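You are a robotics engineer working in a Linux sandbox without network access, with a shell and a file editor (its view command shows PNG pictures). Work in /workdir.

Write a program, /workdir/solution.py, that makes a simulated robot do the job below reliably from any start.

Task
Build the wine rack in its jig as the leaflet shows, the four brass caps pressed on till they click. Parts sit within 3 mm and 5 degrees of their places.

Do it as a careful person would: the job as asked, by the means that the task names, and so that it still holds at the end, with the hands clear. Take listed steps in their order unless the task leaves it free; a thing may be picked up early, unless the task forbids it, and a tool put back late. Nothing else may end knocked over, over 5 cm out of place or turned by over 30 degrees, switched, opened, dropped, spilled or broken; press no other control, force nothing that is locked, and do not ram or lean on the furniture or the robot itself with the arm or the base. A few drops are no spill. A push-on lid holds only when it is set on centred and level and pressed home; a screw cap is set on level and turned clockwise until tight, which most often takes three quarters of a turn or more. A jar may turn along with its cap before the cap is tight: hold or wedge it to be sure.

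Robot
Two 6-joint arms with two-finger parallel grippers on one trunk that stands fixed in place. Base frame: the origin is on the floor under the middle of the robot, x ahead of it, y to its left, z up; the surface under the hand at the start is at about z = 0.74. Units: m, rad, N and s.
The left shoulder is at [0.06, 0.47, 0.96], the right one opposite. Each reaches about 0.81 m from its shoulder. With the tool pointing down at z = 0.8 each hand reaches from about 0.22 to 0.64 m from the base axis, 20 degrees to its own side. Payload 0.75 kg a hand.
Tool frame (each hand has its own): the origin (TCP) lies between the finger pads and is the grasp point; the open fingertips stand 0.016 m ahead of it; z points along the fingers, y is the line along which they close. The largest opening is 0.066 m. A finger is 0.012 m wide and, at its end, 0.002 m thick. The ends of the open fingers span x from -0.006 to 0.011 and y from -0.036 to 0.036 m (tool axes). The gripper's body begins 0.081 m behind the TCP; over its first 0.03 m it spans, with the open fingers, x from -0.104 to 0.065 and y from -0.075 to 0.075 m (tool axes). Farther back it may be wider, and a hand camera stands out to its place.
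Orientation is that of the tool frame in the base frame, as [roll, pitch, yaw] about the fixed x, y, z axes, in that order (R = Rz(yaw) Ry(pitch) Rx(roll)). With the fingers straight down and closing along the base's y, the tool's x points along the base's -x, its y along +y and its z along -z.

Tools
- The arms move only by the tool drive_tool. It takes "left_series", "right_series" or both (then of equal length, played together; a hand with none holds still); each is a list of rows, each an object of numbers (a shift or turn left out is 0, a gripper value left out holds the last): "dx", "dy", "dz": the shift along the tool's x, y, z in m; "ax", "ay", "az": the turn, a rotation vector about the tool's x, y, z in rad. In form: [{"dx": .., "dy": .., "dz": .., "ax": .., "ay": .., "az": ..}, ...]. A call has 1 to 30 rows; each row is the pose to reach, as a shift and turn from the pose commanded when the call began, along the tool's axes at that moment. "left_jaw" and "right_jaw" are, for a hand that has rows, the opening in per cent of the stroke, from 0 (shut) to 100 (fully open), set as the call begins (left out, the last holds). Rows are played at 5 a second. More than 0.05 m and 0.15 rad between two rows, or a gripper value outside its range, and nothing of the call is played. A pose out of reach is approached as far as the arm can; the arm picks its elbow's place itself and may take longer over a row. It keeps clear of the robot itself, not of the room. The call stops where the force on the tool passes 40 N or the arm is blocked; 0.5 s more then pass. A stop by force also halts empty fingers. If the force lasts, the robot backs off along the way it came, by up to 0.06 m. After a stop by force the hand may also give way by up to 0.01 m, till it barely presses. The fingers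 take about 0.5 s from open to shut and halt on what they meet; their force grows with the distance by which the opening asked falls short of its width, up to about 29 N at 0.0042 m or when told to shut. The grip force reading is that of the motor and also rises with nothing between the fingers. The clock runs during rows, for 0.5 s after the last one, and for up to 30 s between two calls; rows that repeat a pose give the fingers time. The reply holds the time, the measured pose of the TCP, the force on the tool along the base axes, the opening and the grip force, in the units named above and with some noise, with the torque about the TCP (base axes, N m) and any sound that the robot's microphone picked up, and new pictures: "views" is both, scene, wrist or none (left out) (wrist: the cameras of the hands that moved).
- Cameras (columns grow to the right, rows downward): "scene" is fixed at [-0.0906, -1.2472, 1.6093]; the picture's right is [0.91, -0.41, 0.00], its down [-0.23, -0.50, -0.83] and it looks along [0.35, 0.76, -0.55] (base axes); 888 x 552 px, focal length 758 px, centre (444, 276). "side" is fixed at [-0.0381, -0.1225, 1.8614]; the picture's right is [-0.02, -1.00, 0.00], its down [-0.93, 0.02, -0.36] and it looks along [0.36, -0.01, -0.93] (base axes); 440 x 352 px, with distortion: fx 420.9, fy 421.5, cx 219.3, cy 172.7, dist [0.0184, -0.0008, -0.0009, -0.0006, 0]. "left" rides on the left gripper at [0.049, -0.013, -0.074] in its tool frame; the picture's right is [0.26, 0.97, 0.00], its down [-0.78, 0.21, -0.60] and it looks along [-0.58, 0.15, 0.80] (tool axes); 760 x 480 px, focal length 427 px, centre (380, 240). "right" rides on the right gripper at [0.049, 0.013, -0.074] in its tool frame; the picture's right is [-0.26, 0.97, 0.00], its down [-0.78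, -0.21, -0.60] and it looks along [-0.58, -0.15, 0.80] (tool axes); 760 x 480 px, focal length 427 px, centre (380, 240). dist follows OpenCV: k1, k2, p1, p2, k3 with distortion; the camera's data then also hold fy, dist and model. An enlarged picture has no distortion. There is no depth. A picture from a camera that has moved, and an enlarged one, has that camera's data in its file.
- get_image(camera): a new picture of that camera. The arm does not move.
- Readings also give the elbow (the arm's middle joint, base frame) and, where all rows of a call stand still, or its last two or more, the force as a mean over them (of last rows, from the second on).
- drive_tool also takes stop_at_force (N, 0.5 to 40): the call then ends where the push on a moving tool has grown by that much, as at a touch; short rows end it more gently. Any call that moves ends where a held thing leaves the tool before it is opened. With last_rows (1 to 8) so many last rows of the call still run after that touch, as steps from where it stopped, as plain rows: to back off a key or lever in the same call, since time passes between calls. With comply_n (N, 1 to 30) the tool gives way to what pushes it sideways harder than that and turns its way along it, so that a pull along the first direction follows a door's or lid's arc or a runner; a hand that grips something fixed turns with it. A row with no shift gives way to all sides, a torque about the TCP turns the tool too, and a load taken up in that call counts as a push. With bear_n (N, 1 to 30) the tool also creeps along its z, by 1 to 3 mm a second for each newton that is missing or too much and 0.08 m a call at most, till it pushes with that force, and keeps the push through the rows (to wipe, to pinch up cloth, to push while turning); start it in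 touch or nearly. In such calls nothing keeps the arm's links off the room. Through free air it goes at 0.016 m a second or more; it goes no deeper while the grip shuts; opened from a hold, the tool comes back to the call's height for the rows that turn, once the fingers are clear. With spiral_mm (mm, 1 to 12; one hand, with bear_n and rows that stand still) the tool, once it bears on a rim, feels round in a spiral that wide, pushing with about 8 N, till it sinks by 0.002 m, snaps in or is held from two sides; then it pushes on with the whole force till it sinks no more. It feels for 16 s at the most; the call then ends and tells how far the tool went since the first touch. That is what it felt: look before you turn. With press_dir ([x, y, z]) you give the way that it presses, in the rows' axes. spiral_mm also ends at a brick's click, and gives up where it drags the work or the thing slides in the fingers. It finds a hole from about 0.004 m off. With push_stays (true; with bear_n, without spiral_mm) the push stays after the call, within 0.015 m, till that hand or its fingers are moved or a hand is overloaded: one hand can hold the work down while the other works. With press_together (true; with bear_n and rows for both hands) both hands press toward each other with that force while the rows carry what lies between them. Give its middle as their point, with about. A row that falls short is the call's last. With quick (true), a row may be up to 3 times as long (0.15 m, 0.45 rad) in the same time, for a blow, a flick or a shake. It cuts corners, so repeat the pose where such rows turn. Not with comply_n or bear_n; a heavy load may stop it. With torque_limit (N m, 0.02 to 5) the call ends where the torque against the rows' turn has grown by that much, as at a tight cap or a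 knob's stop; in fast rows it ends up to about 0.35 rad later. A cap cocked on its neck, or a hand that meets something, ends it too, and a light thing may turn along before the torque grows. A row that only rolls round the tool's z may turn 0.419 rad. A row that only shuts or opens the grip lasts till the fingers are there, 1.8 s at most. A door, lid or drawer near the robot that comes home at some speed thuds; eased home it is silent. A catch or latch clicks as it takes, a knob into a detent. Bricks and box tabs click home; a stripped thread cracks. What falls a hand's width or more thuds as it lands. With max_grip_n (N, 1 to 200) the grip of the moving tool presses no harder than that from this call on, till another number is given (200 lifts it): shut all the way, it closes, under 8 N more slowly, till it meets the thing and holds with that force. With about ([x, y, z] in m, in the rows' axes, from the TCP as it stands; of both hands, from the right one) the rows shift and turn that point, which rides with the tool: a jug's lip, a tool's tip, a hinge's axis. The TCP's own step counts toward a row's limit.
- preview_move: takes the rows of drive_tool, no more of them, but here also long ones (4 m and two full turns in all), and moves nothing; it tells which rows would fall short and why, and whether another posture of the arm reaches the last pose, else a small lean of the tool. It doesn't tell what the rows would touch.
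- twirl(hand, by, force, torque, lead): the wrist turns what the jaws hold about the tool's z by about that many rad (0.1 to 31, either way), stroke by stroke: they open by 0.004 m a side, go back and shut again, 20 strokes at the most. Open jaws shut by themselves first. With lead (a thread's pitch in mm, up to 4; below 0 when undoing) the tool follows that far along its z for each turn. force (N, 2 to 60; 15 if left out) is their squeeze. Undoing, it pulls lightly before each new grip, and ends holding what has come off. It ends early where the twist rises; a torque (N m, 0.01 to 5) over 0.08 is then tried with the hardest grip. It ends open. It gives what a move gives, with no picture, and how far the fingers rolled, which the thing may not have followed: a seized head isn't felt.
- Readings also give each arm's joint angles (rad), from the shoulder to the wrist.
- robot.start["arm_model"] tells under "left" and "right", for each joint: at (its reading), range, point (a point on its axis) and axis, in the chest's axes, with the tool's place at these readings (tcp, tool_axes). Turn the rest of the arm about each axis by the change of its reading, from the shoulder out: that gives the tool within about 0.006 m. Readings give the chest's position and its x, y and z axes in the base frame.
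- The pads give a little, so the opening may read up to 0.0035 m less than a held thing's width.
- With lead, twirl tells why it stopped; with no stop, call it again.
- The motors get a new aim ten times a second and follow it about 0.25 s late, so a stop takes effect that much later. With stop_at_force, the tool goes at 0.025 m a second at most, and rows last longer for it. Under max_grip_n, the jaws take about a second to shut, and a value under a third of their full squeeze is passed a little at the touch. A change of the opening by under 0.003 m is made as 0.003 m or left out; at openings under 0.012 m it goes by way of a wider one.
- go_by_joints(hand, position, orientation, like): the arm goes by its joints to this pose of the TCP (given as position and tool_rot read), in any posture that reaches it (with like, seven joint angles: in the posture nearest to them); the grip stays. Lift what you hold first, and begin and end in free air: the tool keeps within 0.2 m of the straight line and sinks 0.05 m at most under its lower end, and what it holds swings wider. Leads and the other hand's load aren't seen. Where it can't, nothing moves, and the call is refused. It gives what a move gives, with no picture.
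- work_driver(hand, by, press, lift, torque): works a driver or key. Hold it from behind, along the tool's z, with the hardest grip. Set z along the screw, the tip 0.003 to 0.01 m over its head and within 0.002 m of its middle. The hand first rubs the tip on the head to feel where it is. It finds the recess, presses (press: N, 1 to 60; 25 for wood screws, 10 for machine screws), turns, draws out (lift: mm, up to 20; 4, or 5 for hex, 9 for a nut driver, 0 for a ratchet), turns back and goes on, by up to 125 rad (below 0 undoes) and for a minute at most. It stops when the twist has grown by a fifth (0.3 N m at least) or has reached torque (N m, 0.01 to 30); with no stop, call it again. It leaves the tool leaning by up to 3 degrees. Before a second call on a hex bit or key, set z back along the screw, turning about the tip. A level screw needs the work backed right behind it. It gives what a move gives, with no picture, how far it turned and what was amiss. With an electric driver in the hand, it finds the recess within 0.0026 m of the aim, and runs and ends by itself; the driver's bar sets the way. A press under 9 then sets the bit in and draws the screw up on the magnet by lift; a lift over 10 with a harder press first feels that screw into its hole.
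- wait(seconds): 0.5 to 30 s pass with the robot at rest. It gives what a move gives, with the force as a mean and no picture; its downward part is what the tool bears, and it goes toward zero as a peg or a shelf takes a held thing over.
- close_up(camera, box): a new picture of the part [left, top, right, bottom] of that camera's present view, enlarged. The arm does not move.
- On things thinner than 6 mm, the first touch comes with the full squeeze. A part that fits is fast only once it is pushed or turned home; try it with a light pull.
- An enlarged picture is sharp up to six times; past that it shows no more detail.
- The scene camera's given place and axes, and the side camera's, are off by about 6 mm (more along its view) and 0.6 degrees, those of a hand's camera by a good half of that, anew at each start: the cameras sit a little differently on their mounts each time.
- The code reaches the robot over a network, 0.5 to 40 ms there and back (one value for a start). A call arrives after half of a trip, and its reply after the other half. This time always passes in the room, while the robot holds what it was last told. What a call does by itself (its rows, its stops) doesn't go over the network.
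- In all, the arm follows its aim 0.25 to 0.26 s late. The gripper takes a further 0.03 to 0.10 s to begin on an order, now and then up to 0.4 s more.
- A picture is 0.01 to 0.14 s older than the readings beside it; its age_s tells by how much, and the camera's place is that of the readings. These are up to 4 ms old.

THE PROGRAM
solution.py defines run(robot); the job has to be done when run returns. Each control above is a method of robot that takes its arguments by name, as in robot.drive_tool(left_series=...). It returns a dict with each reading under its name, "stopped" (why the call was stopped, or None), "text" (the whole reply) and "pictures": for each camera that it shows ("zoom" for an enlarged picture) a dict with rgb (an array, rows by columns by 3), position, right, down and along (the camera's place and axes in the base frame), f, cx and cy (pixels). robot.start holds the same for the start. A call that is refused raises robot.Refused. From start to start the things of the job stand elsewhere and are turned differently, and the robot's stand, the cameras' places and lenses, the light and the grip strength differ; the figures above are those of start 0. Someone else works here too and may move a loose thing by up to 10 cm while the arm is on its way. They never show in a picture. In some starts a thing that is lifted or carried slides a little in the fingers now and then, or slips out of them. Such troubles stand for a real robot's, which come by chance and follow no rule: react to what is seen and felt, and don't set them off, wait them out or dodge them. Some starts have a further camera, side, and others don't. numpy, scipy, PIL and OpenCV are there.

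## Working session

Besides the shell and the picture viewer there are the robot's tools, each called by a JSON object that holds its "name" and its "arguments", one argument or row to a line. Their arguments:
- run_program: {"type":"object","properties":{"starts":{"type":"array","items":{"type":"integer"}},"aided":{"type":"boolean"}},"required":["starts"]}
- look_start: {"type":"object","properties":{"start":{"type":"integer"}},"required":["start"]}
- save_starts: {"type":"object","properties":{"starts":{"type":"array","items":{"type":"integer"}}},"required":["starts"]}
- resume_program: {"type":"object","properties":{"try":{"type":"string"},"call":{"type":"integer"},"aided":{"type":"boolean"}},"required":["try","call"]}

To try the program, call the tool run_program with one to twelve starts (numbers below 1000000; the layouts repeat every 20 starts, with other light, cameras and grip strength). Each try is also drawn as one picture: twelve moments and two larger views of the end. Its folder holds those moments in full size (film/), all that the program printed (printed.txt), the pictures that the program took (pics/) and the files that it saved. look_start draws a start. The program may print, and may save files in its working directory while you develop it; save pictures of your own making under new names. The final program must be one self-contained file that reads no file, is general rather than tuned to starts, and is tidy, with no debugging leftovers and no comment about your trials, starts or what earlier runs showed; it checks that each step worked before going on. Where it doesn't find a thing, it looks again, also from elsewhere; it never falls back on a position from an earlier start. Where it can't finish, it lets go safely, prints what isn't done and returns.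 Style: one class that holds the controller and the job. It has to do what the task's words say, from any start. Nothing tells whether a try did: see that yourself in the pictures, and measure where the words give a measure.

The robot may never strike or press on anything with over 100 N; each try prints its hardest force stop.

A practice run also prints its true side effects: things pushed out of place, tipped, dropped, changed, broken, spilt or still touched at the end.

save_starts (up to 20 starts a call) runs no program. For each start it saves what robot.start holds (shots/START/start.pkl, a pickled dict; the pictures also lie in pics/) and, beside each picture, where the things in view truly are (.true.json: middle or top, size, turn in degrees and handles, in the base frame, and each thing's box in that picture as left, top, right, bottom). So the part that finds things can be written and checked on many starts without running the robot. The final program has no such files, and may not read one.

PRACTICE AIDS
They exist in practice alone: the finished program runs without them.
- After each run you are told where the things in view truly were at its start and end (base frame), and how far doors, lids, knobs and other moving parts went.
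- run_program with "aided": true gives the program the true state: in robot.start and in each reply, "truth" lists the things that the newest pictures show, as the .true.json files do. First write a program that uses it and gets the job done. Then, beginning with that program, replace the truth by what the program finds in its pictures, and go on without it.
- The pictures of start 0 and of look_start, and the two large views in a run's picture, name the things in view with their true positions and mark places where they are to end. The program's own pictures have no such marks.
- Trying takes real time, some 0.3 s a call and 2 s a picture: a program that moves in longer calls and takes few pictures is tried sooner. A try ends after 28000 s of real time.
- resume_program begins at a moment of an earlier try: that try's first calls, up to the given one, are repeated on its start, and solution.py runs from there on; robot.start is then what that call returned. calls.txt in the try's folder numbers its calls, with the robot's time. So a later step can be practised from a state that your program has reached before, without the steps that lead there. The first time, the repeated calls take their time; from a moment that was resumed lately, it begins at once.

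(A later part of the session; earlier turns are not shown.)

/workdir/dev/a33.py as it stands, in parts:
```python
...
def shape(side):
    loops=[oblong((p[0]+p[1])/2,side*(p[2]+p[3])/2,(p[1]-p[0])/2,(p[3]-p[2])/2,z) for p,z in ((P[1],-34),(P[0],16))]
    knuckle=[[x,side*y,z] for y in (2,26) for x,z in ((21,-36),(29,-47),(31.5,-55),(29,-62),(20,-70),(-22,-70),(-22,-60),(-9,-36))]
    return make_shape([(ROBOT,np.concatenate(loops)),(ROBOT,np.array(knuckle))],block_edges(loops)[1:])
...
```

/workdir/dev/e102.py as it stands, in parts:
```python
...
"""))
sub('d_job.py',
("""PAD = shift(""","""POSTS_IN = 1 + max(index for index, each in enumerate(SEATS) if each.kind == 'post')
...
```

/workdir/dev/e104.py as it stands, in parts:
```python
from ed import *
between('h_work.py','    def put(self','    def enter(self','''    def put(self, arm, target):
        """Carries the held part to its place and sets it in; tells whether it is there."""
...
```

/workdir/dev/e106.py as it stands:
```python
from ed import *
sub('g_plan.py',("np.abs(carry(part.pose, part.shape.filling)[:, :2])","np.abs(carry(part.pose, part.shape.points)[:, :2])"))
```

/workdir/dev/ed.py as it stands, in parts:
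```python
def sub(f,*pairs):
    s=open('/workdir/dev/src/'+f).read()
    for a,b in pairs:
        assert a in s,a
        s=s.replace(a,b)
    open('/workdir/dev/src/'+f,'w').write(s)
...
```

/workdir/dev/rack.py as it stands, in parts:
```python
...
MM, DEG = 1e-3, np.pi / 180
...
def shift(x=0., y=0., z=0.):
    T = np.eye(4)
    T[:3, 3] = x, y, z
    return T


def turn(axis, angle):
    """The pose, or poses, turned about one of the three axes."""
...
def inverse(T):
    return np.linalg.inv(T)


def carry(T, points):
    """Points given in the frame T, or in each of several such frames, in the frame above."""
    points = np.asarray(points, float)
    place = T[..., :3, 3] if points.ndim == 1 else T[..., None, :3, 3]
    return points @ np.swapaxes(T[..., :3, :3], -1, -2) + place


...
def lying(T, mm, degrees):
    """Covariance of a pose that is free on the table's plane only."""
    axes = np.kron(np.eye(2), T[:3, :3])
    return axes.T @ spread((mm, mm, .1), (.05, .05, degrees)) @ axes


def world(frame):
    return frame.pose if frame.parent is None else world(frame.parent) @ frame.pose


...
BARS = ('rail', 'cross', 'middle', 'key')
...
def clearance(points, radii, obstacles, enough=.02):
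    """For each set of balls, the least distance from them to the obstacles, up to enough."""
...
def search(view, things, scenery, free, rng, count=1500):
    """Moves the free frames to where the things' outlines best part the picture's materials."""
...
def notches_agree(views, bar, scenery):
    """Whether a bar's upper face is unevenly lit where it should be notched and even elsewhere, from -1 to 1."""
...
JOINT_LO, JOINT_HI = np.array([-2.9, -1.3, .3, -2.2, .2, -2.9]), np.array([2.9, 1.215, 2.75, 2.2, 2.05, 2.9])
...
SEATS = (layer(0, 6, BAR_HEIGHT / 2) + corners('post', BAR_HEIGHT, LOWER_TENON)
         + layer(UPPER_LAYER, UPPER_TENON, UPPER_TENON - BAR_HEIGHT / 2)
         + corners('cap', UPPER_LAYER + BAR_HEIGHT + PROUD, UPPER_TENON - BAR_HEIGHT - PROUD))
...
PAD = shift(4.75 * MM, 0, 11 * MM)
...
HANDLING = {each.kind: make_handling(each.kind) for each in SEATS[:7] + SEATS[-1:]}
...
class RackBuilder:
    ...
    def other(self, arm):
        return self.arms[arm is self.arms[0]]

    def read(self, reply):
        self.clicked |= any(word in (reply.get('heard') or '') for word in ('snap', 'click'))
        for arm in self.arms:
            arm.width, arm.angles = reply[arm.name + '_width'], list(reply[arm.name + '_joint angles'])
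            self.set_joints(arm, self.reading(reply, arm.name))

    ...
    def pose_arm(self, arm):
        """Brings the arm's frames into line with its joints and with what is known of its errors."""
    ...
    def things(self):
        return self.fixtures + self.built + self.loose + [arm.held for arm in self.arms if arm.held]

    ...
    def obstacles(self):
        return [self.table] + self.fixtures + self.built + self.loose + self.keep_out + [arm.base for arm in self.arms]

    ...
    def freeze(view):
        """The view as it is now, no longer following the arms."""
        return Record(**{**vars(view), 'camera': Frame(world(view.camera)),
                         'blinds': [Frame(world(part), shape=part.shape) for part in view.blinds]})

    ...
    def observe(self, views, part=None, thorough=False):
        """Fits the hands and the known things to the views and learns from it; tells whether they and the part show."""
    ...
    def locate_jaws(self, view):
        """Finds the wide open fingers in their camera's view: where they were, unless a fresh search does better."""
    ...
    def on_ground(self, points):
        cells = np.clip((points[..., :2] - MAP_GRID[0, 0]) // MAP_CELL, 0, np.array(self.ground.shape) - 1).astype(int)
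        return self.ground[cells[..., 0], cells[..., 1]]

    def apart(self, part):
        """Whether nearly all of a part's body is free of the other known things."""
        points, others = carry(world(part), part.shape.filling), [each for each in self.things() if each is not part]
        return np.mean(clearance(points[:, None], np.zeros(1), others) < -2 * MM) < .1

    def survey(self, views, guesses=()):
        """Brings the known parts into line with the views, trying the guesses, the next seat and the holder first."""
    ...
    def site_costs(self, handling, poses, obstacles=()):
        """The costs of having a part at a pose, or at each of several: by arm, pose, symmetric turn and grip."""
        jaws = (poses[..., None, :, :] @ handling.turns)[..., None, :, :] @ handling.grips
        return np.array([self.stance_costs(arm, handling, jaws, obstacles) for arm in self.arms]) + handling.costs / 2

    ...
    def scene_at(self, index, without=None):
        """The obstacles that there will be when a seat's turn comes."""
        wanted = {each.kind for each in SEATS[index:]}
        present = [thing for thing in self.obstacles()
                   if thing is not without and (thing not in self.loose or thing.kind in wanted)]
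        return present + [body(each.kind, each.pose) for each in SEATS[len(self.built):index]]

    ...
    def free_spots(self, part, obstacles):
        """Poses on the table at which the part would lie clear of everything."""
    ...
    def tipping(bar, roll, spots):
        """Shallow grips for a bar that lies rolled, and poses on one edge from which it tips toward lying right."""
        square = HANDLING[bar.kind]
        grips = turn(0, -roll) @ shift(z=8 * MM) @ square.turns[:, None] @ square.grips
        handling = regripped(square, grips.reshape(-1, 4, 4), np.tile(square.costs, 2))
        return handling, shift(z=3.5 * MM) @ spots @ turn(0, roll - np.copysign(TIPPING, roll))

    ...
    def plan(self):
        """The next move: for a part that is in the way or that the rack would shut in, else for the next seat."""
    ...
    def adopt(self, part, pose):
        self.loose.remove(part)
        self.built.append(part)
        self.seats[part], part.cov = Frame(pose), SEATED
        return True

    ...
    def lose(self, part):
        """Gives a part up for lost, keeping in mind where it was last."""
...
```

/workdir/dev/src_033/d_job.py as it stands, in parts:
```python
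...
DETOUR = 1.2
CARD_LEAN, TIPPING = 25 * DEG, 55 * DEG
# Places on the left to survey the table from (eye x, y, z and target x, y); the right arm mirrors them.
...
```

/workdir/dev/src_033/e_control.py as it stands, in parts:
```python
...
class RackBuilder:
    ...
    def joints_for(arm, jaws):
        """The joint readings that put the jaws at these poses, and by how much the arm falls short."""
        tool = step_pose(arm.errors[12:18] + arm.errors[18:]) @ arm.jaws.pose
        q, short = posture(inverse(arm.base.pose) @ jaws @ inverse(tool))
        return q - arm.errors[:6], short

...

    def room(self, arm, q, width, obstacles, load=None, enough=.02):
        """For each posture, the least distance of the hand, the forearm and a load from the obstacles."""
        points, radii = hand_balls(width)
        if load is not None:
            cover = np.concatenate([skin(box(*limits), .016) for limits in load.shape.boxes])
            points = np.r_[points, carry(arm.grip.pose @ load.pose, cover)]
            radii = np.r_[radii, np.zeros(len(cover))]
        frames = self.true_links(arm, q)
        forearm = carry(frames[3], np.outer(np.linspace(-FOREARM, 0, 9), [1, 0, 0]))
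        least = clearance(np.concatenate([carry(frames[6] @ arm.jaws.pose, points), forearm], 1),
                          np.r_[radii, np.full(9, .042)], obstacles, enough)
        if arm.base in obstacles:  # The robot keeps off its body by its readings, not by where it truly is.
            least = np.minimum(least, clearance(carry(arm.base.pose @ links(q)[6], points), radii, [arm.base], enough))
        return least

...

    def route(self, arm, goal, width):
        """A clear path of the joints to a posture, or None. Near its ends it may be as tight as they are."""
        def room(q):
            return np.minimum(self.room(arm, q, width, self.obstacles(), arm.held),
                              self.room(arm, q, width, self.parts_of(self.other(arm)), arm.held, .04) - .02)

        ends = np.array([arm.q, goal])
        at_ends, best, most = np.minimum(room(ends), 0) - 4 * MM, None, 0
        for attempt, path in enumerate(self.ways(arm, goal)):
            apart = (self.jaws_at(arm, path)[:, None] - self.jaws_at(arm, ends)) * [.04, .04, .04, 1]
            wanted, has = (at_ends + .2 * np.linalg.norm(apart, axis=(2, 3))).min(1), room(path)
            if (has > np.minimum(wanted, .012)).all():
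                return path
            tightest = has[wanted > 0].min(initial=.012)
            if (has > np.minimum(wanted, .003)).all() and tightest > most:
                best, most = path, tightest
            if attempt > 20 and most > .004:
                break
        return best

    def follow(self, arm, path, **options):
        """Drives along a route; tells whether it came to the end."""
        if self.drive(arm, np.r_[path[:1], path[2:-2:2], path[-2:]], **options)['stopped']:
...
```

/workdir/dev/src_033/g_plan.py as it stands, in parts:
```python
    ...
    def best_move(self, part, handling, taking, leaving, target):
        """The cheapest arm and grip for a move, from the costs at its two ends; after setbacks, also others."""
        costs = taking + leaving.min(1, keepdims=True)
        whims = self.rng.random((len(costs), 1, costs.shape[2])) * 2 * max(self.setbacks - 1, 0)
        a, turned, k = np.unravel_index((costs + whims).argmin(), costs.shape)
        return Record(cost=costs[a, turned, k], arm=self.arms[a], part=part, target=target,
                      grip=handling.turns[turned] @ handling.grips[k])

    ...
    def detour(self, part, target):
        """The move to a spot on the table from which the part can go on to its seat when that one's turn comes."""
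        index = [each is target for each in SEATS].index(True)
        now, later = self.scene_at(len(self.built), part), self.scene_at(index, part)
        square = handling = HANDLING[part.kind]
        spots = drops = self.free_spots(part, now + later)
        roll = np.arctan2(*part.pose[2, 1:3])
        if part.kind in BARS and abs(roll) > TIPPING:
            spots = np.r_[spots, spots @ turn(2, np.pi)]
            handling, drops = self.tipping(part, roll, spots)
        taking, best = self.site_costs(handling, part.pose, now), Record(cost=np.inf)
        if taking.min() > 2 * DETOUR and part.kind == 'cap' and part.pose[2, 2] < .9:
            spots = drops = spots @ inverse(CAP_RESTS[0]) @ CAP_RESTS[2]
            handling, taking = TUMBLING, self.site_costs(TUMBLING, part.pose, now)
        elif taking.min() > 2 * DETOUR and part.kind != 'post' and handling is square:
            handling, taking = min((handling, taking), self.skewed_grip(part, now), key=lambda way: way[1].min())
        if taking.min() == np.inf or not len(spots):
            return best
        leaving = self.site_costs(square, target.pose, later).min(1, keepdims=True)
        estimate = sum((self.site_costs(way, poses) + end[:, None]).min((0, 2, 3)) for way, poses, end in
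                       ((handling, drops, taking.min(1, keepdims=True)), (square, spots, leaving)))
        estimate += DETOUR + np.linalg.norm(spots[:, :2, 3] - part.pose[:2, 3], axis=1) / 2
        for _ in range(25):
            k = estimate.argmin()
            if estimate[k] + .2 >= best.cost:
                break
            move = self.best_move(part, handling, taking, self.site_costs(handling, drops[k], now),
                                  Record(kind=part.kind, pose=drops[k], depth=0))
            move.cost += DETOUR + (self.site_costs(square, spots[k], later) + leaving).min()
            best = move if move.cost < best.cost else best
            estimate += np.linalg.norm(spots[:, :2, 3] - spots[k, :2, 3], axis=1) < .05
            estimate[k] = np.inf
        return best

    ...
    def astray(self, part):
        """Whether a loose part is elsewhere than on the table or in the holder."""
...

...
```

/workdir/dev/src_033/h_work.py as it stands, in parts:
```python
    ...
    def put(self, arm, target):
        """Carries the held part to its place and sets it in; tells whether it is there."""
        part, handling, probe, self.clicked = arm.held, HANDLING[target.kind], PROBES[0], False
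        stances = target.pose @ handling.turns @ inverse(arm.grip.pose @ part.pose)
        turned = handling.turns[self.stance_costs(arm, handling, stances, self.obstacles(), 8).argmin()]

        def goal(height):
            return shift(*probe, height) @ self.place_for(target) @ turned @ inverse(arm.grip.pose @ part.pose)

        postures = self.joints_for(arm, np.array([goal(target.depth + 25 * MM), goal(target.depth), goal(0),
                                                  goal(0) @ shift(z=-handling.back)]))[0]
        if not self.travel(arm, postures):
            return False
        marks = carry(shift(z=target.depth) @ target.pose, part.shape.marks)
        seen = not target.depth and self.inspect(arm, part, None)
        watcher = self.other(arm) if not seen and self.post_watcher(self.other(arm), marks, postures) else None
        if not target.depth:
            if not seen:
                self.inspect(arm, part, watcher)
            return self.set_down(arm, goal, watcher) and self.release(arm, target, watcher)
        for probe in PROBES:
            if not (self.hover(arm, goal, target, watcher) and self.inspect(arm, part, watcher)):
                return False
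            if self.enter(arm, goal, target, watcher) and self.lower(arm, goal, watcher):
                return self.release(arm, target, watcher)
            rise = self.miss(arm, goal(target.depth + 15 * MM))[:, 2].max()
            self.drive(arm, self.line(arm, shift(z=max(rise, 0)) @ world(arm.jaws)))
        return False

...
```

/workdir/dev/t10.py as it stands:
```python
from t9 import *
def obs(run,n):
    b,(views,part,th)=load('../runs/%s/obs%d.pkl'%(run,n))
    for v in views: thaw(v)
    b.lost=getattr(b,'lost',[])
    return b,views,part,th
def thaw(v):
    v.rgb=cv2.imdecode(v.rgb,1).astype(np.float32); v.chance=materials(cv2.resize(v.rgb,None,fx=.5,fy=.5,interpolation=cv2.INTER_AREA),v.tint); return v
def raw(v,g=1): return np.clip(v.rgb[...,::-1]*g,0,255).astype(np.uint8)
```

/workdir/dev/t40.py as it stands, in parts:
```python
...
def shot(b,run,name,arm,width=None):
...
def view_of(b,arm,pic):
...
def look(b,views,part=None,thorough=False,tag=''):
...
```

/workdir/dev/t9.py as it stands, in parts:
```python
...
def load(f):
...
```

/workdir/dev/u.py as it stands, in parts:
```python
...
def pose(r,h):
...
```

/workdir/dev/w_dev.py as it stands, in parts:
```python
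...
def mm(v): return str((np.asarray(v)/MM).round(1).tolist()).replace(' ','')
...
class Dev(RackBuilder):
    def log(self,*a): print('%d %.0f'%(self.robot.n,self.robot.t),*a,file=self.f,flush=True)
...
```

View /workdir/dev/m1.png

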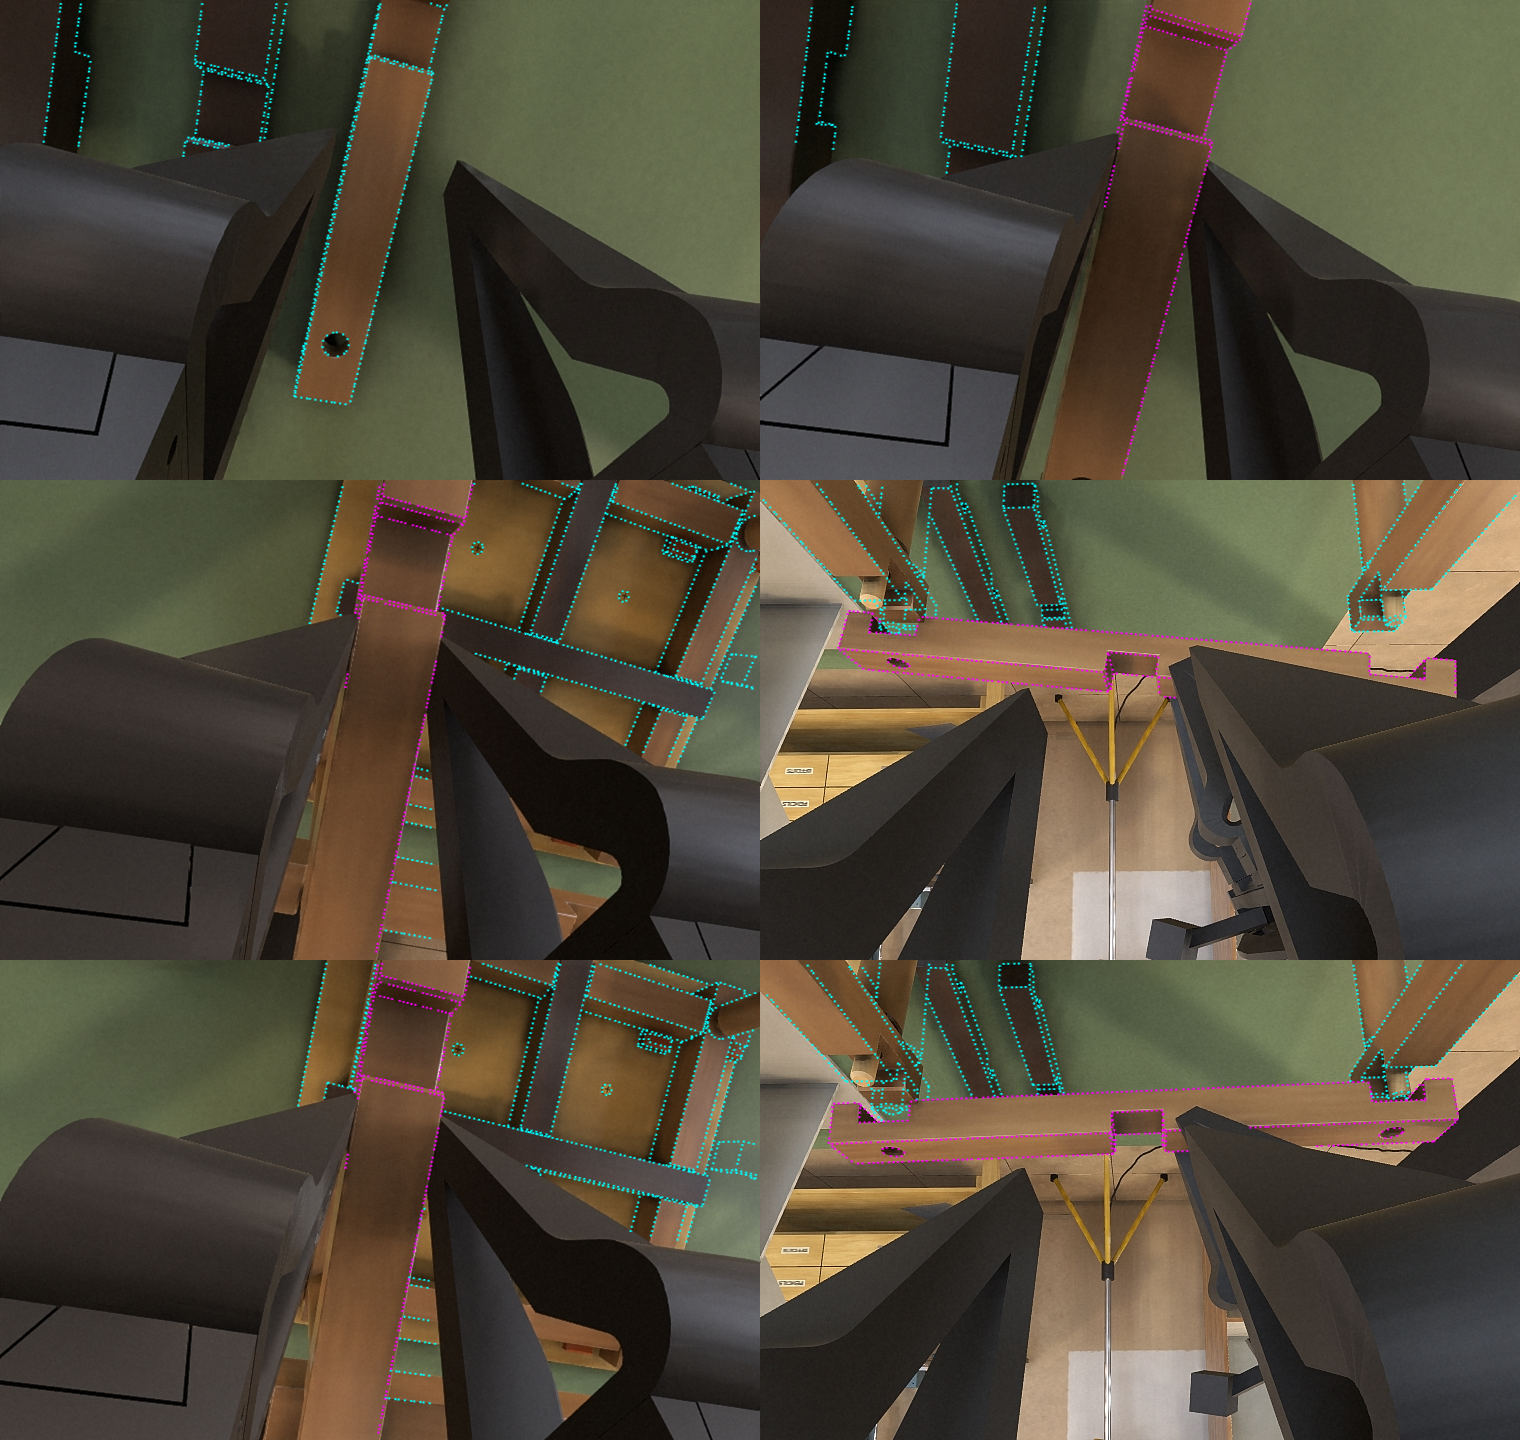

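```bash
cd /workdir/dev; python3 - <<'E'
import glob,re,numpy as np
rows=[]; loses=[]; nstarts=0
for f in sorted(glob.glob('../runs/0[23]*/dbg.txt')):
    L=open(f).read().split('\n'); held=False; kind=None; since=0; last=''
    if not any(' PLAN 0 ' in l for l in L): continue
    nstarts+=1
    for l in L:
        if ' PLAN ' in l and 'none' not in l: kind=l.split()[4]; idx=l.split()[3]; held=False; stage='take'
        if 'take True' in l: held=True; since=0; stage='carry'
        if 'watcher' in l and held: pass
        if ' release ' in l: held=False
        if 'LOSE' in l:
            loses.append((f.split('/')[2],l.split()[0],idx,kind,stage,since,l.split()[-1])); held=False
        m=re.search(r'obs True .*part (\[.*?\]) (\[.*?\])',l)
        if m and held:
            d=eval(m.group(1)); r=eval(m.group(2)); since+=1; stage='seat'
            if since==1: rows.append((f.split('/')[2],kind,idx,d,r))
print(nstarts,len(rows))
for kinds in (('rail','cross','middle','key'),('post',),('cap',)):
    R=[r for r in rows if r[1] in kinds]; p=np.array([r[4][1] for r in R]); d=np.array([np.linalg.norm(r[3]) for r in R])
    print(kinds,len(R),'pitch>3:',(abs(p)>3).sum(),np.sort(abs(p))[-25:].tolist(),'shift',np.sort(d)[-12:].round().tolist())
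for l in loses:
    z=float(l[-1].strip('[]').split(',')[2])
    if z>5 and not(l[3]=='post' and z<16): print(*l)
E
```

```text
80 1715
('rail', 'cross', 'middle', 'key') 981 pitch>3: 23 [3.0, 3.0, 3.1, 3.1, 3.1, 3.3, 3.4, 3.7, 3.7, 3.8, 3.8, 3.8, 3.8, 3.9, 4.1, 4.2, 4.7, 4.8, 4.9, 5.1, 5.4, 5.6, 5.9, 6.3, 8.5] shift [3.0, 3.0, 3.0, 3.0, 3.0, 3.0, 3.0, 4.0, 5.0, 6.0, 6.0, 8.0]
('post',) 315 pitch>3: 2 [0.4, 0.4, 0.4, 0.4, 0.4, 0.4, 0.4, 0.4, 0.4, 0.4, 0.4, 0.5, 0.5, 0.5, 0.5, 0.5, 0.6, 0.8, 0.8, 0.9, 1.8, 1.9, 2.5, 3.1, 5.7] shift [1.0, 1.0, 1.0, 1.0, 2.0, 2.0, 2.0, 2.0, 2.0, 2.0, 3.0, 7.0]
('cap',) 419 pitch>3: 2 [0.9, 0.9, 0.9, 1.0, 1.0, 1.0, 1.0, 1.0, 1.1, 1.1, 1.2, 1.2, 1.2, 1.3, 1.3, 1.4, 1.4, 1.6, 1.8, 2.0, 2.1, 2.3, 2.9, 4.5, 10.9] shift [2.0, 2.0, 2.0, 2.0, 2.0, 2.0, 2.0, 2.0, 3.0, 3.0, 3.0, 6.0]
020_start33 325 5 key take 5 [1.1,1.6,11.4]
020_start36 101 1 rail take 4 [-150.7,-285.4,36.2]
021_start23 107 1 rail take 4 [-133.1,317.6,36.7]
021_start23 228 4 middle take 5 [71.8,-319.0,36.3]
021_start29 281 6 middle take 5 [221.6,326.2,37.4]
021_start29 591 14 middle carry 0 [80.7,297.3,168.6]
021_start33 98 0 cap seat 2 [110.7,-170.8,5.8]
021_start36 180 3 cross carry 0 [27.9,-265.5,42.5]
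021_start36 235 4 middle carry 0 [76.4,263.1,139.9]
024_start19 532 12 cross take 5 [29.9,271.3,36.0]
024_start42 201 4 middle take 5 [82.0,288.6,36.7]
024_start42 221 4 middle take 5 [82.8,291.6,36.9]
027_start50 83 0 rail take 3 [-73.5,-295.1,34.7]
027_start59 240 5 key take 5 [123.8,-302.0,36.0]
027_start60 781 14 middle carry 0 [0.1,0.4,166.9]
027_start60 865 14 middle take 0 [-1.9,0.6,157.7]
027_start61 288 5 key take 5 [184.6,-352.0,37.4]
028_start51 552 14 middle carry 0 [106.8,318.3,146.6]
028_start60 632 9 cap carry 0 [129.3,-172.9,29.9]
030_start63 663 14 middle take 5 [79.4,312.4,34.6]
031_start100 123 1 rail carry 0 [-81.1,297.0,206.4]
031_start100 264 2 cross seat 11 [-0.9,100.6,41.0]
031_start64 145 2 cross carry 0 [34.8,289.5,125.3]
031_start69 560 14 middle carry 0 [135.9,320.0,219.7]
033_start83 513 12 cross carry 0 [-75.6,316.3,175.6]
035_start84 604 13 cross take 5 [35.5,-279.1,36.9]
```

```bash
cd /workdir/dev; cat > t41.py <<'E'
from t40 import *
R='034_start86'
b,_=load('../runs/035_start86/state451.pkl'); L,Rr=b.arms
rail=[p for p in b.loose if p.kind=='rail'][0]; b.loose.remove(rail); b.fallen=True; b.lost=[]
rest=np.array([.15,-.45,2.1,0,1.3,0])
def frozen(names):
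    views=[]
    for n in names:
        arm=L if 'left' in n else Rr; o=b.other(arm); o.q=rest*[1 if o is Rr else -1,1,1,1,1,1]; b.pose_arm(o)
        v=view_of(b,arm,shot(b,R,n,arm,.066)); b.locate_jaws(v); ok=b.observe([v]); views.append(b.freeze(v))
    return views
match=b.match
def m2(views,things,scenery):
    s=match(views,things,scenery); t=things[0]
    if s>.1: print('   match',t.kind,mm(t.pose[:3,3]),'yaw %.0f roll %.0f'%(np.degrees(np.arctan2(t.pose[1,0],t.pose[0,0])),np.degrees(np.arctan2(*t.pose[2,1:3]))),'%.2f'%s,'notch %.2f'%(notches_agree(views,t,scenery+things) if t.kind in BARS else 0),b.apart(t))
    return s
b.match=m2
if __name__=='__main__':
    v=frozen(['508_left','511_left','514_left']); b.survey(v); print([(p.kind,mm(p.pose[:3,3])) for p in b.loose if p.kind=='rail'],b.lost)
    m=b.plan(); g=m.grip@PAD; print(m.arm.name,m.cost,mm(g[:3,3]),mm(m.target.pose[:3,3]),(world(m.part)@m.grip)[:3].round(2))
    rail=m.part
    im=look(b,[view_of(b,Rr,shot(b,R,'520_right',Rr,.0298))],rail,tag='520'); print(b.apart(rail)); cv2.imwrite('m1.png',im)
    b.lose(rail); b.lost=[]
    v=frozen(['526_left','529_left','532_left','535_left','538_left','541_left','544_left']); b.survey(v); print([(p.kind,mm(p.pose[:3,3])) for p in b.loose if p.kind=='rail'],b.lost)
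    m=b.plan(); print(m and (m.arm.name,m.cost))
E
python3 t41.py
```

```text
   match rail [-155.5,281.3,1.0] yaw 101 roll -0 0.24 notch -0.91 True
   match rail [-155.6,281.2,1.9] yaw 101 roll 90 0.22 notch -0.91 True
   match rail [-155.6,281.3,0.9] yaw 101 roll 180 0.95 notch 0.91 True
   match rail [-155.4,281.1,1.9] yaw 101 roll -90 0.22 notch -0.91 True
   match cross [-155.6,281.3,0.9] yaw 101 roll -0 0.65 notch 0.30 True
   match cross [-155.4,281.1,1.9] yaw 101 roll 90 0.22 notch -0.91 True
   match cross [-155.5,281.2,0.9] yaw 101 roll 180 0.42 notch -0.30 True
   match cross [-155.6,281.7,1.9] yaw 101 roll -90 0.23 notch -0.91 True
   match rail [-56.2,484.6,1.0] yaw 0 roll -180 0.25 notch 0.87 True
   match rail [-37.0,483.9,1.9] yaw 0 roll -90 0.17 notch -0.12 True
   match cross [-42.3,484.6,1.0] yaw 0 roll 0 0.13 notch -0.40 True
   match cross [-39.3,483.8,1.9] yaw 0 roll 90 0.16 notch -0.10 True
   match cross [-37.0,484.7,1.0] yaw 0 roll -180 0.21 notch 0.37 True
   match rail [-209.1,332.4,1.0] yaw 90 roll 180 0.15 notch 0.31 True
   match rail [-206.8,335.3,1.9] yaw 90 roll -90 0.10 notch -0.23 True
   match cross [-209.5,313.7,1.0] yaw 90 roll -0 0.18 notch 0.50 True
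   match cross [-207.7,332.7,1.9] yaw 91 roll 90 0.10 notch -0.20 True
   match cross [-207.9,325.5,1.0] yaw 90 roll -180 0.10 notch -0.16 True
[('rail', '[-155.6,281.3,0.9]')] []
right 2.7009649602879158 [-74.0,0.0,-12.9] [8.0,-532.0,4.5] [[ 0.19 -0.98 -0.04 -0.14]
 [-0.96 -0.19  0.2   0.21]
 [-0.21 -0.   -0.98  0.03]]
520 False r 0.0mm 0.00d part [-0.0,0.0,0.0] [-0.0, -0.0, 0.0] [[-135.7,179.2,0.9],[-155.6,281.3,0.9],[-175.5,383.4,0.9]]
True
   match rail [-105.2,1.8,131.3] yaw 89 roll -1 0.12 notch 0.42 True
   match rail [-146.2,366.4,1.1] yaw 102 roll 0 0.25 notch -0.86 True
   match rail [-145.5,366.5,2.0] yaw 102 roll 90 0.25 notch -0.86 True
   match rail [-146.2,366.3,1.1] yaw 102 roll -180 0.96 notch 0.86 True
   match rail [-145.5,366.7,1.9] yaw 102 roll -90 0.25 notch -0.86 True
   match cross [-146.2,366.3,1.1] yaw 102 roll 0 0.62 notch 0.24 True
   match cross [-145.5,366.6,2.0] yaw 102 roll 90 0.25 notch -0.86 True
   match cross [-146.2,366.3,1.1] yaw 102 roll -180 0.46 notch -0.24 True
   match cross [-145.5,366.4,2.0] yaw 102 roll -90 0.25 notch -0.86 True
   match rail [28.6,-198.2,1.0] yaw 84 roll -0 0.38 notch -0.26 True
   match rail [28.7,-187.7,1.9] yaw 85 roll 90 0.36 notch -0.26 False
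   match rail [29.2,-192.7,1.0] yaw 84 roll 180 0.63 notch 0.26 False
   match rail [28.9,-190.6,1.9] yaw 84 roll -90 0.36 notch -0.26 False
   match cross [29.2,-192.2,1.0] yaw 84 roll -0 0.38 notch -0.26 False
   match cross [28.9,-188.6,1.9] yaw 85 roll 90 0.36 notch -0.26 False
   match cross [30.1,-184.2,1.0] yaw 84 roll 180 0.66 notch 0.26 False
   match cross [29.2,-187.8,1.9] yaw 84 roll -90 0.35 notch -0.26 False
   match rail [-205.0,417.9,1.0] yaw 90 roll 0 0.22 notch -0.01 True
   match rail [-204.1,408.3,1.9] yaw 90 roll 90 0.18 notch -0.26 True
   match rail [-204.9,407.5,1.0] yaw 90 roll -180 0.19 notch 0.29 True
   match rail [-204.0,416.7,1.9] yaw 90 roll -90 0.19 notch -0.04 True
   match cross [-205.0,397.9,1.0] yaw 90 roll 0 0.25 notch 0.04 True
   match cross [-204.1,412.2,1.9] yaw 90 roll 90 0.20 notch -0.28 True
   match cross [-204.9,416.9,1.0] yaw 90 roll -180 0.23 notch 0.56 True
   match cross [-204.1,407.4,1.9] yaw 90 roll -90 0.20 notch -0.29 True
   match rail [-58.2,484.4,1.0] yaw 0 roll -0 0.18 notch -0.07 True
   match rail [-57.7,483.4,1.9] yaw 0 roll 90 0.16 notch -0.04 True
   match rail [-52.0,484.3,1.0] yaw 0 roll -180 0.17 notch 0.02 True
   match rail [-54.4,483.5,1.9] yaw 0 roll -90 0.19 notch -0.03 True
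   match cross [-62.0,484.3,1.0] yaw 0 roll 0 0.18 notch -0.09 True
   match cross [-53.1,483.4,1.9] yaw 0 roll 90 0.18 notch 0.02 True
   match cross [-57.7,484.3,1.0] yaw 0 roll 180 0.20 notch 0.15 True
   match cross [-57.3,483.5,1.9] yaw 0 roll -90 0.17 notch -0.01 True
   match rail [-204.7,-103.7,1.0] yaw 90 roll 0 0.17 notch -0.26 True
   match rail [-201.9,-102.5,1.9] yaw 93 roll 90 0.14 notch -0.15 True
   match rail [-205.0,-103.4,1.0] yaw 89 roll -180 0.25 notch 0.26 True
   match rail [-203.6,-106.9,1.9] yaw 90 roll -90 0.18 notch -0.26 True
   match cross [-204.8,-103.5,1.0] yaw 89 roll 0 0.25 notch 0.26 True
   match cross [-203.5,-107.8,1.9] yaw 90 roll 90 0.19 notch -0.26 True
   match cross [-204.6,-103.1,1.0] yaw 90 roll -180 0.18 notch -0.23 True
   match cross [-201.8,-102.7,1.9] yaw 93 roll -90 0.14 notch -0.15 True
[('rail', '[-146.2,366.3,1.1]')] [<rackdev.Frame object at 0x7f07500570e0>]
None
```

```bash
cd /workdir/dev; cat > t42.py <<'E'
from t40 import *
b,_=load('../runs/035_start86/state451.pkl'); L,Rr=b.arms
rail=[p for p in b.loose if p.kind=='rail'][0]; b.fallen=True
rail.pose=shift(-.1462,.3663,.001)@turn(2,102*DEG)@turn(0,np.pi); rail.cov=lying(rail.pose,1.5,.5)
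if __name__=='__main__':
  part=rail; now=b.scene_at(11,part); spots=b.free_spots(part,now); print(len(spots),'left spots',mm(spots[spots[:,1,3]>0][:,:2,3]))
  roll=np.pi
  spots=np.r_[spots,spots@turn(2,np.pi)]
  h,drops=b.tipping(part,roll,spots)
  taking=b.site_costs(h,part.pose,now); print('taking',taking.min((1,2)),np.isfinite(taking).sum((1,2)))
  t=time.time(); c=b.site_costs(h,drops,now); print(time.time()-t,c.shape,np.isfinite(c.min((2,3))).sum(1))
  tot=(c+taking.min(1,keepdims=True)[:,None]).min((2,3)); print(tot.min(1),np.isfinite(tot).sum(1))
  for a in range(2): print([(mm(spots[k,:2,3]),round(tot[a,k],1)) for k in np.argsort(tot[a])[:5]])
  print(b.plan())
E
python3 t42.py; cat src/d_arms.py | sed -n 1,140p
```

```text
173 left spots [[-160.0,20.0],[-160.0,44.0],[-160.0,68.0],[-160.0,92.0],[-160.0,116.0],[-160.0,140.0],[-160.0,164.0],[-160.0,188.0],[-160.0,212.0],[-160.0,236.0],[-160.0,260.0],[-160.0,284.0],[-160.0,308.0],[-160.0,332.0],[-136.0,284.0],[-136.0,308.0],[-136.0,332.0],[-40.0,284.0],[-40.0,308.0],[-40.0,332.0],[-16.0,284.0],[-16.0,308.0],[-16.0,332.0],[80.0,284.0],[80.0,308.0],[80.0,332.0],[224.0,20.0],[224.0,44.0],[224.0,68.0],[224.0,92.0],[224.0,116.0],[224.0,140.0],[224.0,164.0],[224.0,188.0],[224.0,212.0],[224.0,236.0],[224.0,260.0],[224.0,284.0],[224.0,308.0],[224.0,332.0]]
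taking [0.02035854 0.75950792] [468  22]
67.30597019195557 (2, 346, 2, 294) [ 9 91]
[1.54471622        inf] [9 0]
[('[224.0,308.0]', np.float64(1.5)), ('[224.0,332.0]', np.float64(1.6)), ('[224.0,284.0]', np.float64(1.6)), ('[224.0,260.0]', np.float64(1.7)), ('[224.0,236.0]', np.float64(1.8))]
[('[-160.0,-484.0]', np.float64(inf)), ('[-160.0,-460.0]', np.float64(inf)), ('[-160.0,-436.0]', np.float64(inf)), ('[-160.0,-412.0]', np.float64(inf)), ('[-160.0,-388.0]', np.float64(inf))]
None
# ---------------------------------------------------------------- arm kinematics

UPPER_ARM, FOREARM, HAND = np.array([.05955, 0, .3]), .3, .2
JOINT_AXES = (2, 1, 1, 0, 1, 0)
REACH, STROKE = .6, .066
JOINT_LO, JOINT_HI = np.array([-2.9, -1.3, .3, -2.2, .2, -2.9]), np.array([2.9, 1.215, 2.75, 2.2, 2.05, 2.9])
# What the soft joints lose to weight and to friction (rad), as a constant and for each kg m that they bear.
SAG = np.array([[0, -4.6, -5, -.9, .2, .4], [0, -18.3, -6.2, -83, -53, 0]]) * 1e-3
FRICTION = np.array([[2.2, 10.1, 7.7, 3.1, 3.3, 3.6], [0, 11.2, 0, 0, 0, 0]]) * 1e-3
STIFFNESS = np.array([200, 280, 340, 60, 110, 60])
# Deviations of what an arm's readings leave out: the joints' zeros, its stand, its tool, and a passing rest.
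ARM_ERRORS = np.r_[np.array([1, 1, 1, 2, 2.5, 2.5]) * DEG, np.array([30, 30, 8]) * MM, np.array([.4, .4, 2]) * DEG,
                   [2 * MM] * 3, [1 * DEG] * 3, [.35 * MM] * 3, [.1 * DEG] * 3]


def links(q):
    """The frames of the six joints and of the tool in the shoulder's frame, for one posture or several."""
    q = np.asarray(q)
    offsets = (shift(), shift(), shift(*UPPER_ARM) @ turn(1, -np.pi / 2), shift(FOREARM), shift(), shift())
    frames = [shift()]
    for k, (offset, axis) in enumerate(zip(offsets, JOINT_AXES)):
        frames.append(frames[-1] @ offset @ turn(axis, q[..., k]))
    return frames[1:] + [frames[-1] @ shift(HAND) @ turn(1, np.pi / 2)]


def posture(T, reach=REACH):
    """Joint angles for tool poses in the shoulder's frame, and by how much the wrist falls short of them."""
    wrist = T[..., :3, 3] - HAND * T[..., :3, 2]
    wanted, height = np.hypot(wrist[..., 0], wrist[..., 1]), np.clip(wrist[..., 2], -.5, .5)
    out = np.clip(wanted, .05, np.sqrt(reach ** 2 - height ** 2))
    span, upper, lean = np.hypot(out, height), np.linalg.norm(UPPER_ARM), np.arctan2(out, height)
    waist = np.arctan2(wrist[..., 1], wrist[..., 0])
    shoulder = (lean - np.arccos((upper ** 2 + span ** 2 - FOREARM ** 2) / (2 * upper * span))
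                - np.arctan2(UPPER_ARM[0], UPPER_ARM[2]))
    elbow = lean + np.arccos((FOREARM ** 2 + span ** 2 - upper ** 2) / (2 * FOREARM * span)) - shoulder
    M = turn(1, np.pi / 2 - shoulder - elbow) @ turn(2, -waist) @ T @ turn(1, -np.pi / 2)
    q = np.stack([waist, shoulder, elbow, np.arctan2(M[..., 1, 0], -M[..., 2, 0]),
                  np.arccos(np.clip(M[..., 0, 0], -1, 1)), np.arctan2(M[..., 0, 1], M[..., 0, 2])], -1)
    return q, np.abs(wanted - out)


def rises(frames, point):
    """How fast a point of the arm rises with each joint."""
    return np.array([np.cross(T[:3, axis], point - T[:3, 3])[2] for T, axis in zip(frames, JOINT_AXES)])


def leads(q):
    """How far each joint's command must lie from where it is to go, going down and going up."""
    frames = links(q)
    moment = -(1.3 * rises(frames, frames[2][:3, 3]) * [1, 1, 0, 0, 0, 0] + .6 * rises(frames, frames[4][:3, 3])
               + rises(frames, carry(frames[6], [0, 0, -.11])))
    return SAG[0] + SAG[1] * moment + [[-1], [1]] * (FRICTION[0] + FRICTION[1] * np.abs(moment))


def error_jacobian(q):
    """How a step of the tool, in its own axes, follows from the arm's errors (see ARM_ERRORS)."""
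    *joints, tool = links(q)
    axes = np.array([T[:3, axis] for T, axis in zip(joints, JOINT_AXES)])
    levers = tool[:3, 3] - np.array([T[:3, 3] for T in joints])
    J = np.block([[np.cross(axes, levers).T, np.eye(3), np.cross(np.eye(3), tool[:3, 3]).T],
                  [axes.T, np.zeros((3, 3)), np.eye(3)]])
    return np.c_[np.kron(np.eye(2), tool[:3, :3].T) @ J, np.eye(6), np.eye(6)]


def strain(q):
    """A cost that grows near the joints' limits, a straight elbow and a straight wrist; infinite beyond them."""
    room = np.minimum(q - JOINT_LO, JOINT_HI - q)
    cost = (np.maximum(1 - room / [.3, .33, .7, 1.2, .4, .4], 0) ** 2 + 3 * np.maximum(1 - room / .025, 0)).sum(-1)
    return np.where((room < 0).any(-1), np.inf, cost)


def percent(width):
    return float(np.clip(width / STROKE * 100, 0, 100))


def hand_balls(width):
    """Balls that cover the hand at an opening, in the tool's axes: centres and radii."""
    tip = np.array([[x, y, z] for s in (0, 1) for t in (0, 1)
                    for x, y, z in (((-16, 18)[s], (6, 22)[t], -34), ((-1.2, 10.3)[s], 3 * t, 13))])
    finger = np.r_[skin(tip, (10, 10, 3.5)), skin(box((-20, 6, -66), (30, 27, -42)), 16)] * MM + [0, width / 2, 0]
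    palm = np.concatenate([skin(box(np.add(lo, 6), np.subtract(hi, 6)), 20) for lo, hi in PALM]) * MM
    finger_radii = np.interp(finger[:, 2], [-.04, 0], [3 * MM, 0])
    return np.r_[finger, finger * [1, -1, 1], palm], np.r_[finger_radii, finger_radii, np.full(len(palm), 12 * MM)]
```

```bash
cd /workdir/dev; nproc; free -g | head -2; cat ed.py; cat > t43.py <<'E'
import os
os.environ['OMP_NUM_THREADS']=os.environ['OPENBLAS_NUM_THREADS']='1'
from t9 import *
import glob,re,multiprocessing as mp
def cases():
    out=[]
    for f in sorted(glob.glob('../runs/033*/dbg.txt'))+sorted(glob.glob('../runs/035*/dbg.txt')):
        seen=set()
        for l in open(f):
            w=l.split()
            if w[2:3]==['PLAN'] and w[3]!='none' and w[4] in BARS and w[3] not in seen and SEATS[int(w[3])].kind==w[4]:
                seen.add(w[3]); out.append((f.replace('dbg.txt','state%s.pkl'%w[0]),np.array(eval(w[w.index('from')+1]))*MM))
    return out
def setup(k):
    rng=np.random.default_rng(k); C=cases(); f,at=C[rng.integers(len(C))]
    b,_=load(f); b.fallen=True; b.lost=[]; b.setbacks=1
    part=min(b.loose,key=lambda p:np.linalg.norm(p.pose[:3,3]-at)); roll=rng.choice([0,1,2,2,3])
    yaw=np.arctan2(*part.pose[1::-1,0])
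    for _ in range(500):
        part.pose=shift(*at[:2]+rng.normal(size=2)*.05)@turn(2,yaw+rng.normal()*25*DEG)@HANDLING[part.kind].rests[roll]
        pts=carry(part.pose,part.shape.points[::7])
        if clearance(pts[None],np.zeros(len(pts)),[t for t in b.obstacles() if t is not part and t is not b.table])[0]>0 and b.on_ground(carry(part.pose,[[-.06,0,0],[.06,0,0]])).all(): break
    b.handy.discard(part.kind)
    return b,part,f,roll
def one(k):
    b,part,f,roll=setup(k); t=time.process_time(); log=[]; n=len(b.built); start=mm(part.pose[:2,3])+' yaw %.0f roll %d'%(np.degrees(np.arctan2(*part.pose[1::-1,0])),roll*90); res='loop'
    for _ in range(16):
        m=b.plan()
        if m is None: res='DEAD'; break
        if any(m.target is s for s in SEATS):
            m.part.pose=m.target.pose; b.adopt(m.part,m.target.pose)
            if m.part is part: log.append('%s seat %.1f'%(m.arm.name[0],m.cost)); res='ok'; break
            continue
        T=m.target.pose; r=np.arctan2(*T[2,1:3]) if m.part.kind in BARS else 0
        if m.part.kind in BARS:
            q=np.round(r/(np.pi/2)); T=shift(*T[:2,3])@turn(2,np.arctan2(*T[1::-1,0]))@HANDLING[m.part.kind].rests[int(q)%4]
        m.part.pose=T; b.handy.discard(m.part.kind)
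        log.append('%s%s %s r%.0f %.1f'%(m.arm.name[0],'' if m.part is part else '*'+m.part.kind,mm(T[:2,3]).replace('.0',''),np.degrees(r),m.cost))
    return '%s %d %s n%d %s %s | %s | %.0fs'%(res,k,f.split('/')[2][4:],n,part.kind,start,'; '.join(log),time.process_time()-t)
if __name__=='__main__':
    ks=eval(sys.argv[1])
    with mp.Pool(int(sys.argv[2])) as p:
        for r in p.imap_unordered(one,ks): print(r,flush=True)
E
timeout 560 python3 t43.py "range(60)" $(nproc) > o1; cut -d' ' -f1 o1 | sort | uniq -c; grep -v ^ok o1; grep ^ok o1 | head -8
```

```text
2
               total        used        free      shared  buff/cache   available
Mem:               3           0           3           0           0           3
def sub(f,*pairs):
    s=open('/workdir/dev/src/'+f).read()
    for a,b in pairs:
        assert a in s,a
        s=s.replace(a,b)
    open('/workdir/dev/src/'+f,'w').write(s)
def between(f,a,b,new):
    s=open('/workdir/dev/src/'+f).read(); i=s.index(a); j=s.index(b,i) if b else len(s)
    open('/workdir/dev/src/'+f,'w').write(s[:i]+new+s[j:])
     27 ok
ok 1 start79 n11 rail [-102.3,336.3] yaw 75 roll 180 | l [-136,332] r125 2.8; l [-88,284] r35 2.5; l seat 0.2 | 16s
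ok 2 start96 n12 cross [-47.2,295.5] yaw 25 roll 90 | l [-160,236] r35 2.1; l seat 0.0 | 13s
ok 3 start96 n4 middle [105.6,369.6] yaw 88 roll 0 | l seat 1.1 | 2s
ok 0 start96 n14 middle [44.3,-260.4] yaw 125 roll 180 | r [-160,-340] r125 2.2; r [-136,-556] r35 2.4; r seat 0.2 | 39s
ok 5 start83 n4 middle [5.0,-330.8] yaw 102 roll 270 | r [-136,-508] r-35 2.1; r seat 0.1 | 18s
ok 4 start90 n2 cross [16.8,382.3] yaw 106 roll 270 | l [80,308] r-35 2.8; l seat 0.0 | 42s
ok 7 start86 n2 cross [-46.2,273.5] yaw 88 roll 180 | r [-16,-556] r125 3.0; r [-112,-484] r35 2.1; l*middle [-88,284] r0 1.7; r seat 0.1 | 86s
ok 8 start90 n0 rail [-88.3,-275.4] yaw 98 roll 90 | r [-136,-556] r35 3.8; r seat 1.8 | 20s
```

```bash
cd /workdir/dev; cat > e107.py <<'E'
from ed import *
sub('g_plan.py',
("""        for _ in range(25):
            k = estimate.argmin()
            if estimate[k] + .2 >= best.cost:
                break
            move = self.best_move(part, handling, taking, self.site_costs(handling, drops[k], now),
                                  Record(kind=part.kind, pose=drops[k], depth=0))
            move.cost += DETOUR + (self.site_costs(square, spots[k], later) + leaving).min()
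""","""        for attempt in range(80):
            k = estimate.argmin()
            if estimate[k] + .2 >= best.cost or attempt > 25 and best.cost < np.inf:
                break
            move = self.best_move(part, handling, taking, self.site_costs(handling, drops[k], now),
                                  Record(kind=part.kind, pose=drops[k], depth=0))
            if move.cost < best.cost:
                move.cost += DETOUR + min((self.site_costs(square, spots[k], later) + leaving).min(), onward)
"""),
("""        roll = np.arctan2(*part.pose[2, 1:3])
        if part.kind in BARS and abs(roll) > TIPPING:
""","""        roll = np.round(np.arctan2(*part.pose[2, 1:3]) / (90 * DEG)) * 90 * DEG * (part.kind in BARS)
        onward = 3 * DETOUR if roll or self.astray(part) else np.inf  # Such a part is better off on any spot.
        if roll:
"""))
sub('e_control.py',
('''    def room(self, arm, q, width, obstacles, load=None, enough=.02):
        """For each posture, the least distance of the hand, the forearm and a load from the obstacles."""
''','''    def room(self, arm, q, width, obstacles, load=None, enough=.02, sway=0):
        """For each posture, the least distance of hand, forearm and load (swayed in the grip) from the obstacles."""
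'''),
("""            points = np.r_[points, carry(arm.grip.pose @ load.pose, cover)]
            radii = np.r_[radii, np.zeros(len(cover))]
""","""            swayed = PAD @ turn(1, np.unique([-sway, 0, sway])) @ inverse(PAD) @ arm.grip.pose @ load.pose
            points = np.concatenate([points, *carry(swayed, cover)])
            radii = np.pad(radii, (0, len(points) - len(radii)))
"""),
('''    def route(self, arm, goal, width):
        """A clear path of the joints to a posture, or None. Near its ends it may be as tight as they are."""
        def room(q):
            return np.minimum(self.room(arm, q, width, self.obstacles(), arm.held),
''','''    def route(self, arm, goal, width, sway=SWAY):
        """A clear path of the joints to a posture, or None. Near its ends it may be as tight as they are.

        If it can be had, it also leaves room for a held part to slide round in the fingers.
        """
        def room(q):
            return np.minimum(self.room(arm, q, width, self.obstacles(), arm.held, sway=sway),
'''),
("""                break
        return best

    def follow""","""                break
        return self.route(arm, goal, width, 0) if best is None and sway and arm.held else best

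    def follow"""))
sub('d_job.py',("CARD_LEAN, TIPPING = 25 * DEG, 55 * DEG","CARD_LEAN, TIPPING, SWAY = 25 * DEG, 55 * DEG, 10 * DEG"))
sub('h_work.py' if 'target.depth + 25 * MM' in open('src/h_work.py').read() else 'g_plan.py',
("""        postures = self.joints_for(arm, np.array([goal(target.depth + 25 * MM), goal(target.depth), goal(0),
                                                  goal(0) @ shift(z=-handling.back)]))[0]
""","""        arrival = target.depth + (40 if part.kind in BARS else 25) * MM
        stages = np.array([goal(arrival), goal(target.depth), goal(0), goal(0) @ shift(z=-handling.back)])
        postures = np.clip(self.joints_for(arm, stages)[0], JOINT_LO, JOINT_HI)
"""))
E
python3 e107.py && ./use.sh w_dev.py && python3 - <<'E'
import sys; sys.path.insert(0,'/workdir/dev')
from t42 import *
t=time.time(); m=b.plan(); print(m.arm.name,m.cost,mm(m.target.pose[:3,3]),time.time()-t)
E
(nohup python3 t43.py "range(27,120)" 1 > o1 2>&1 &)
```

```text
left 6.350039378699114 [224.0,332.0,4.5] 11.83874797821045
```

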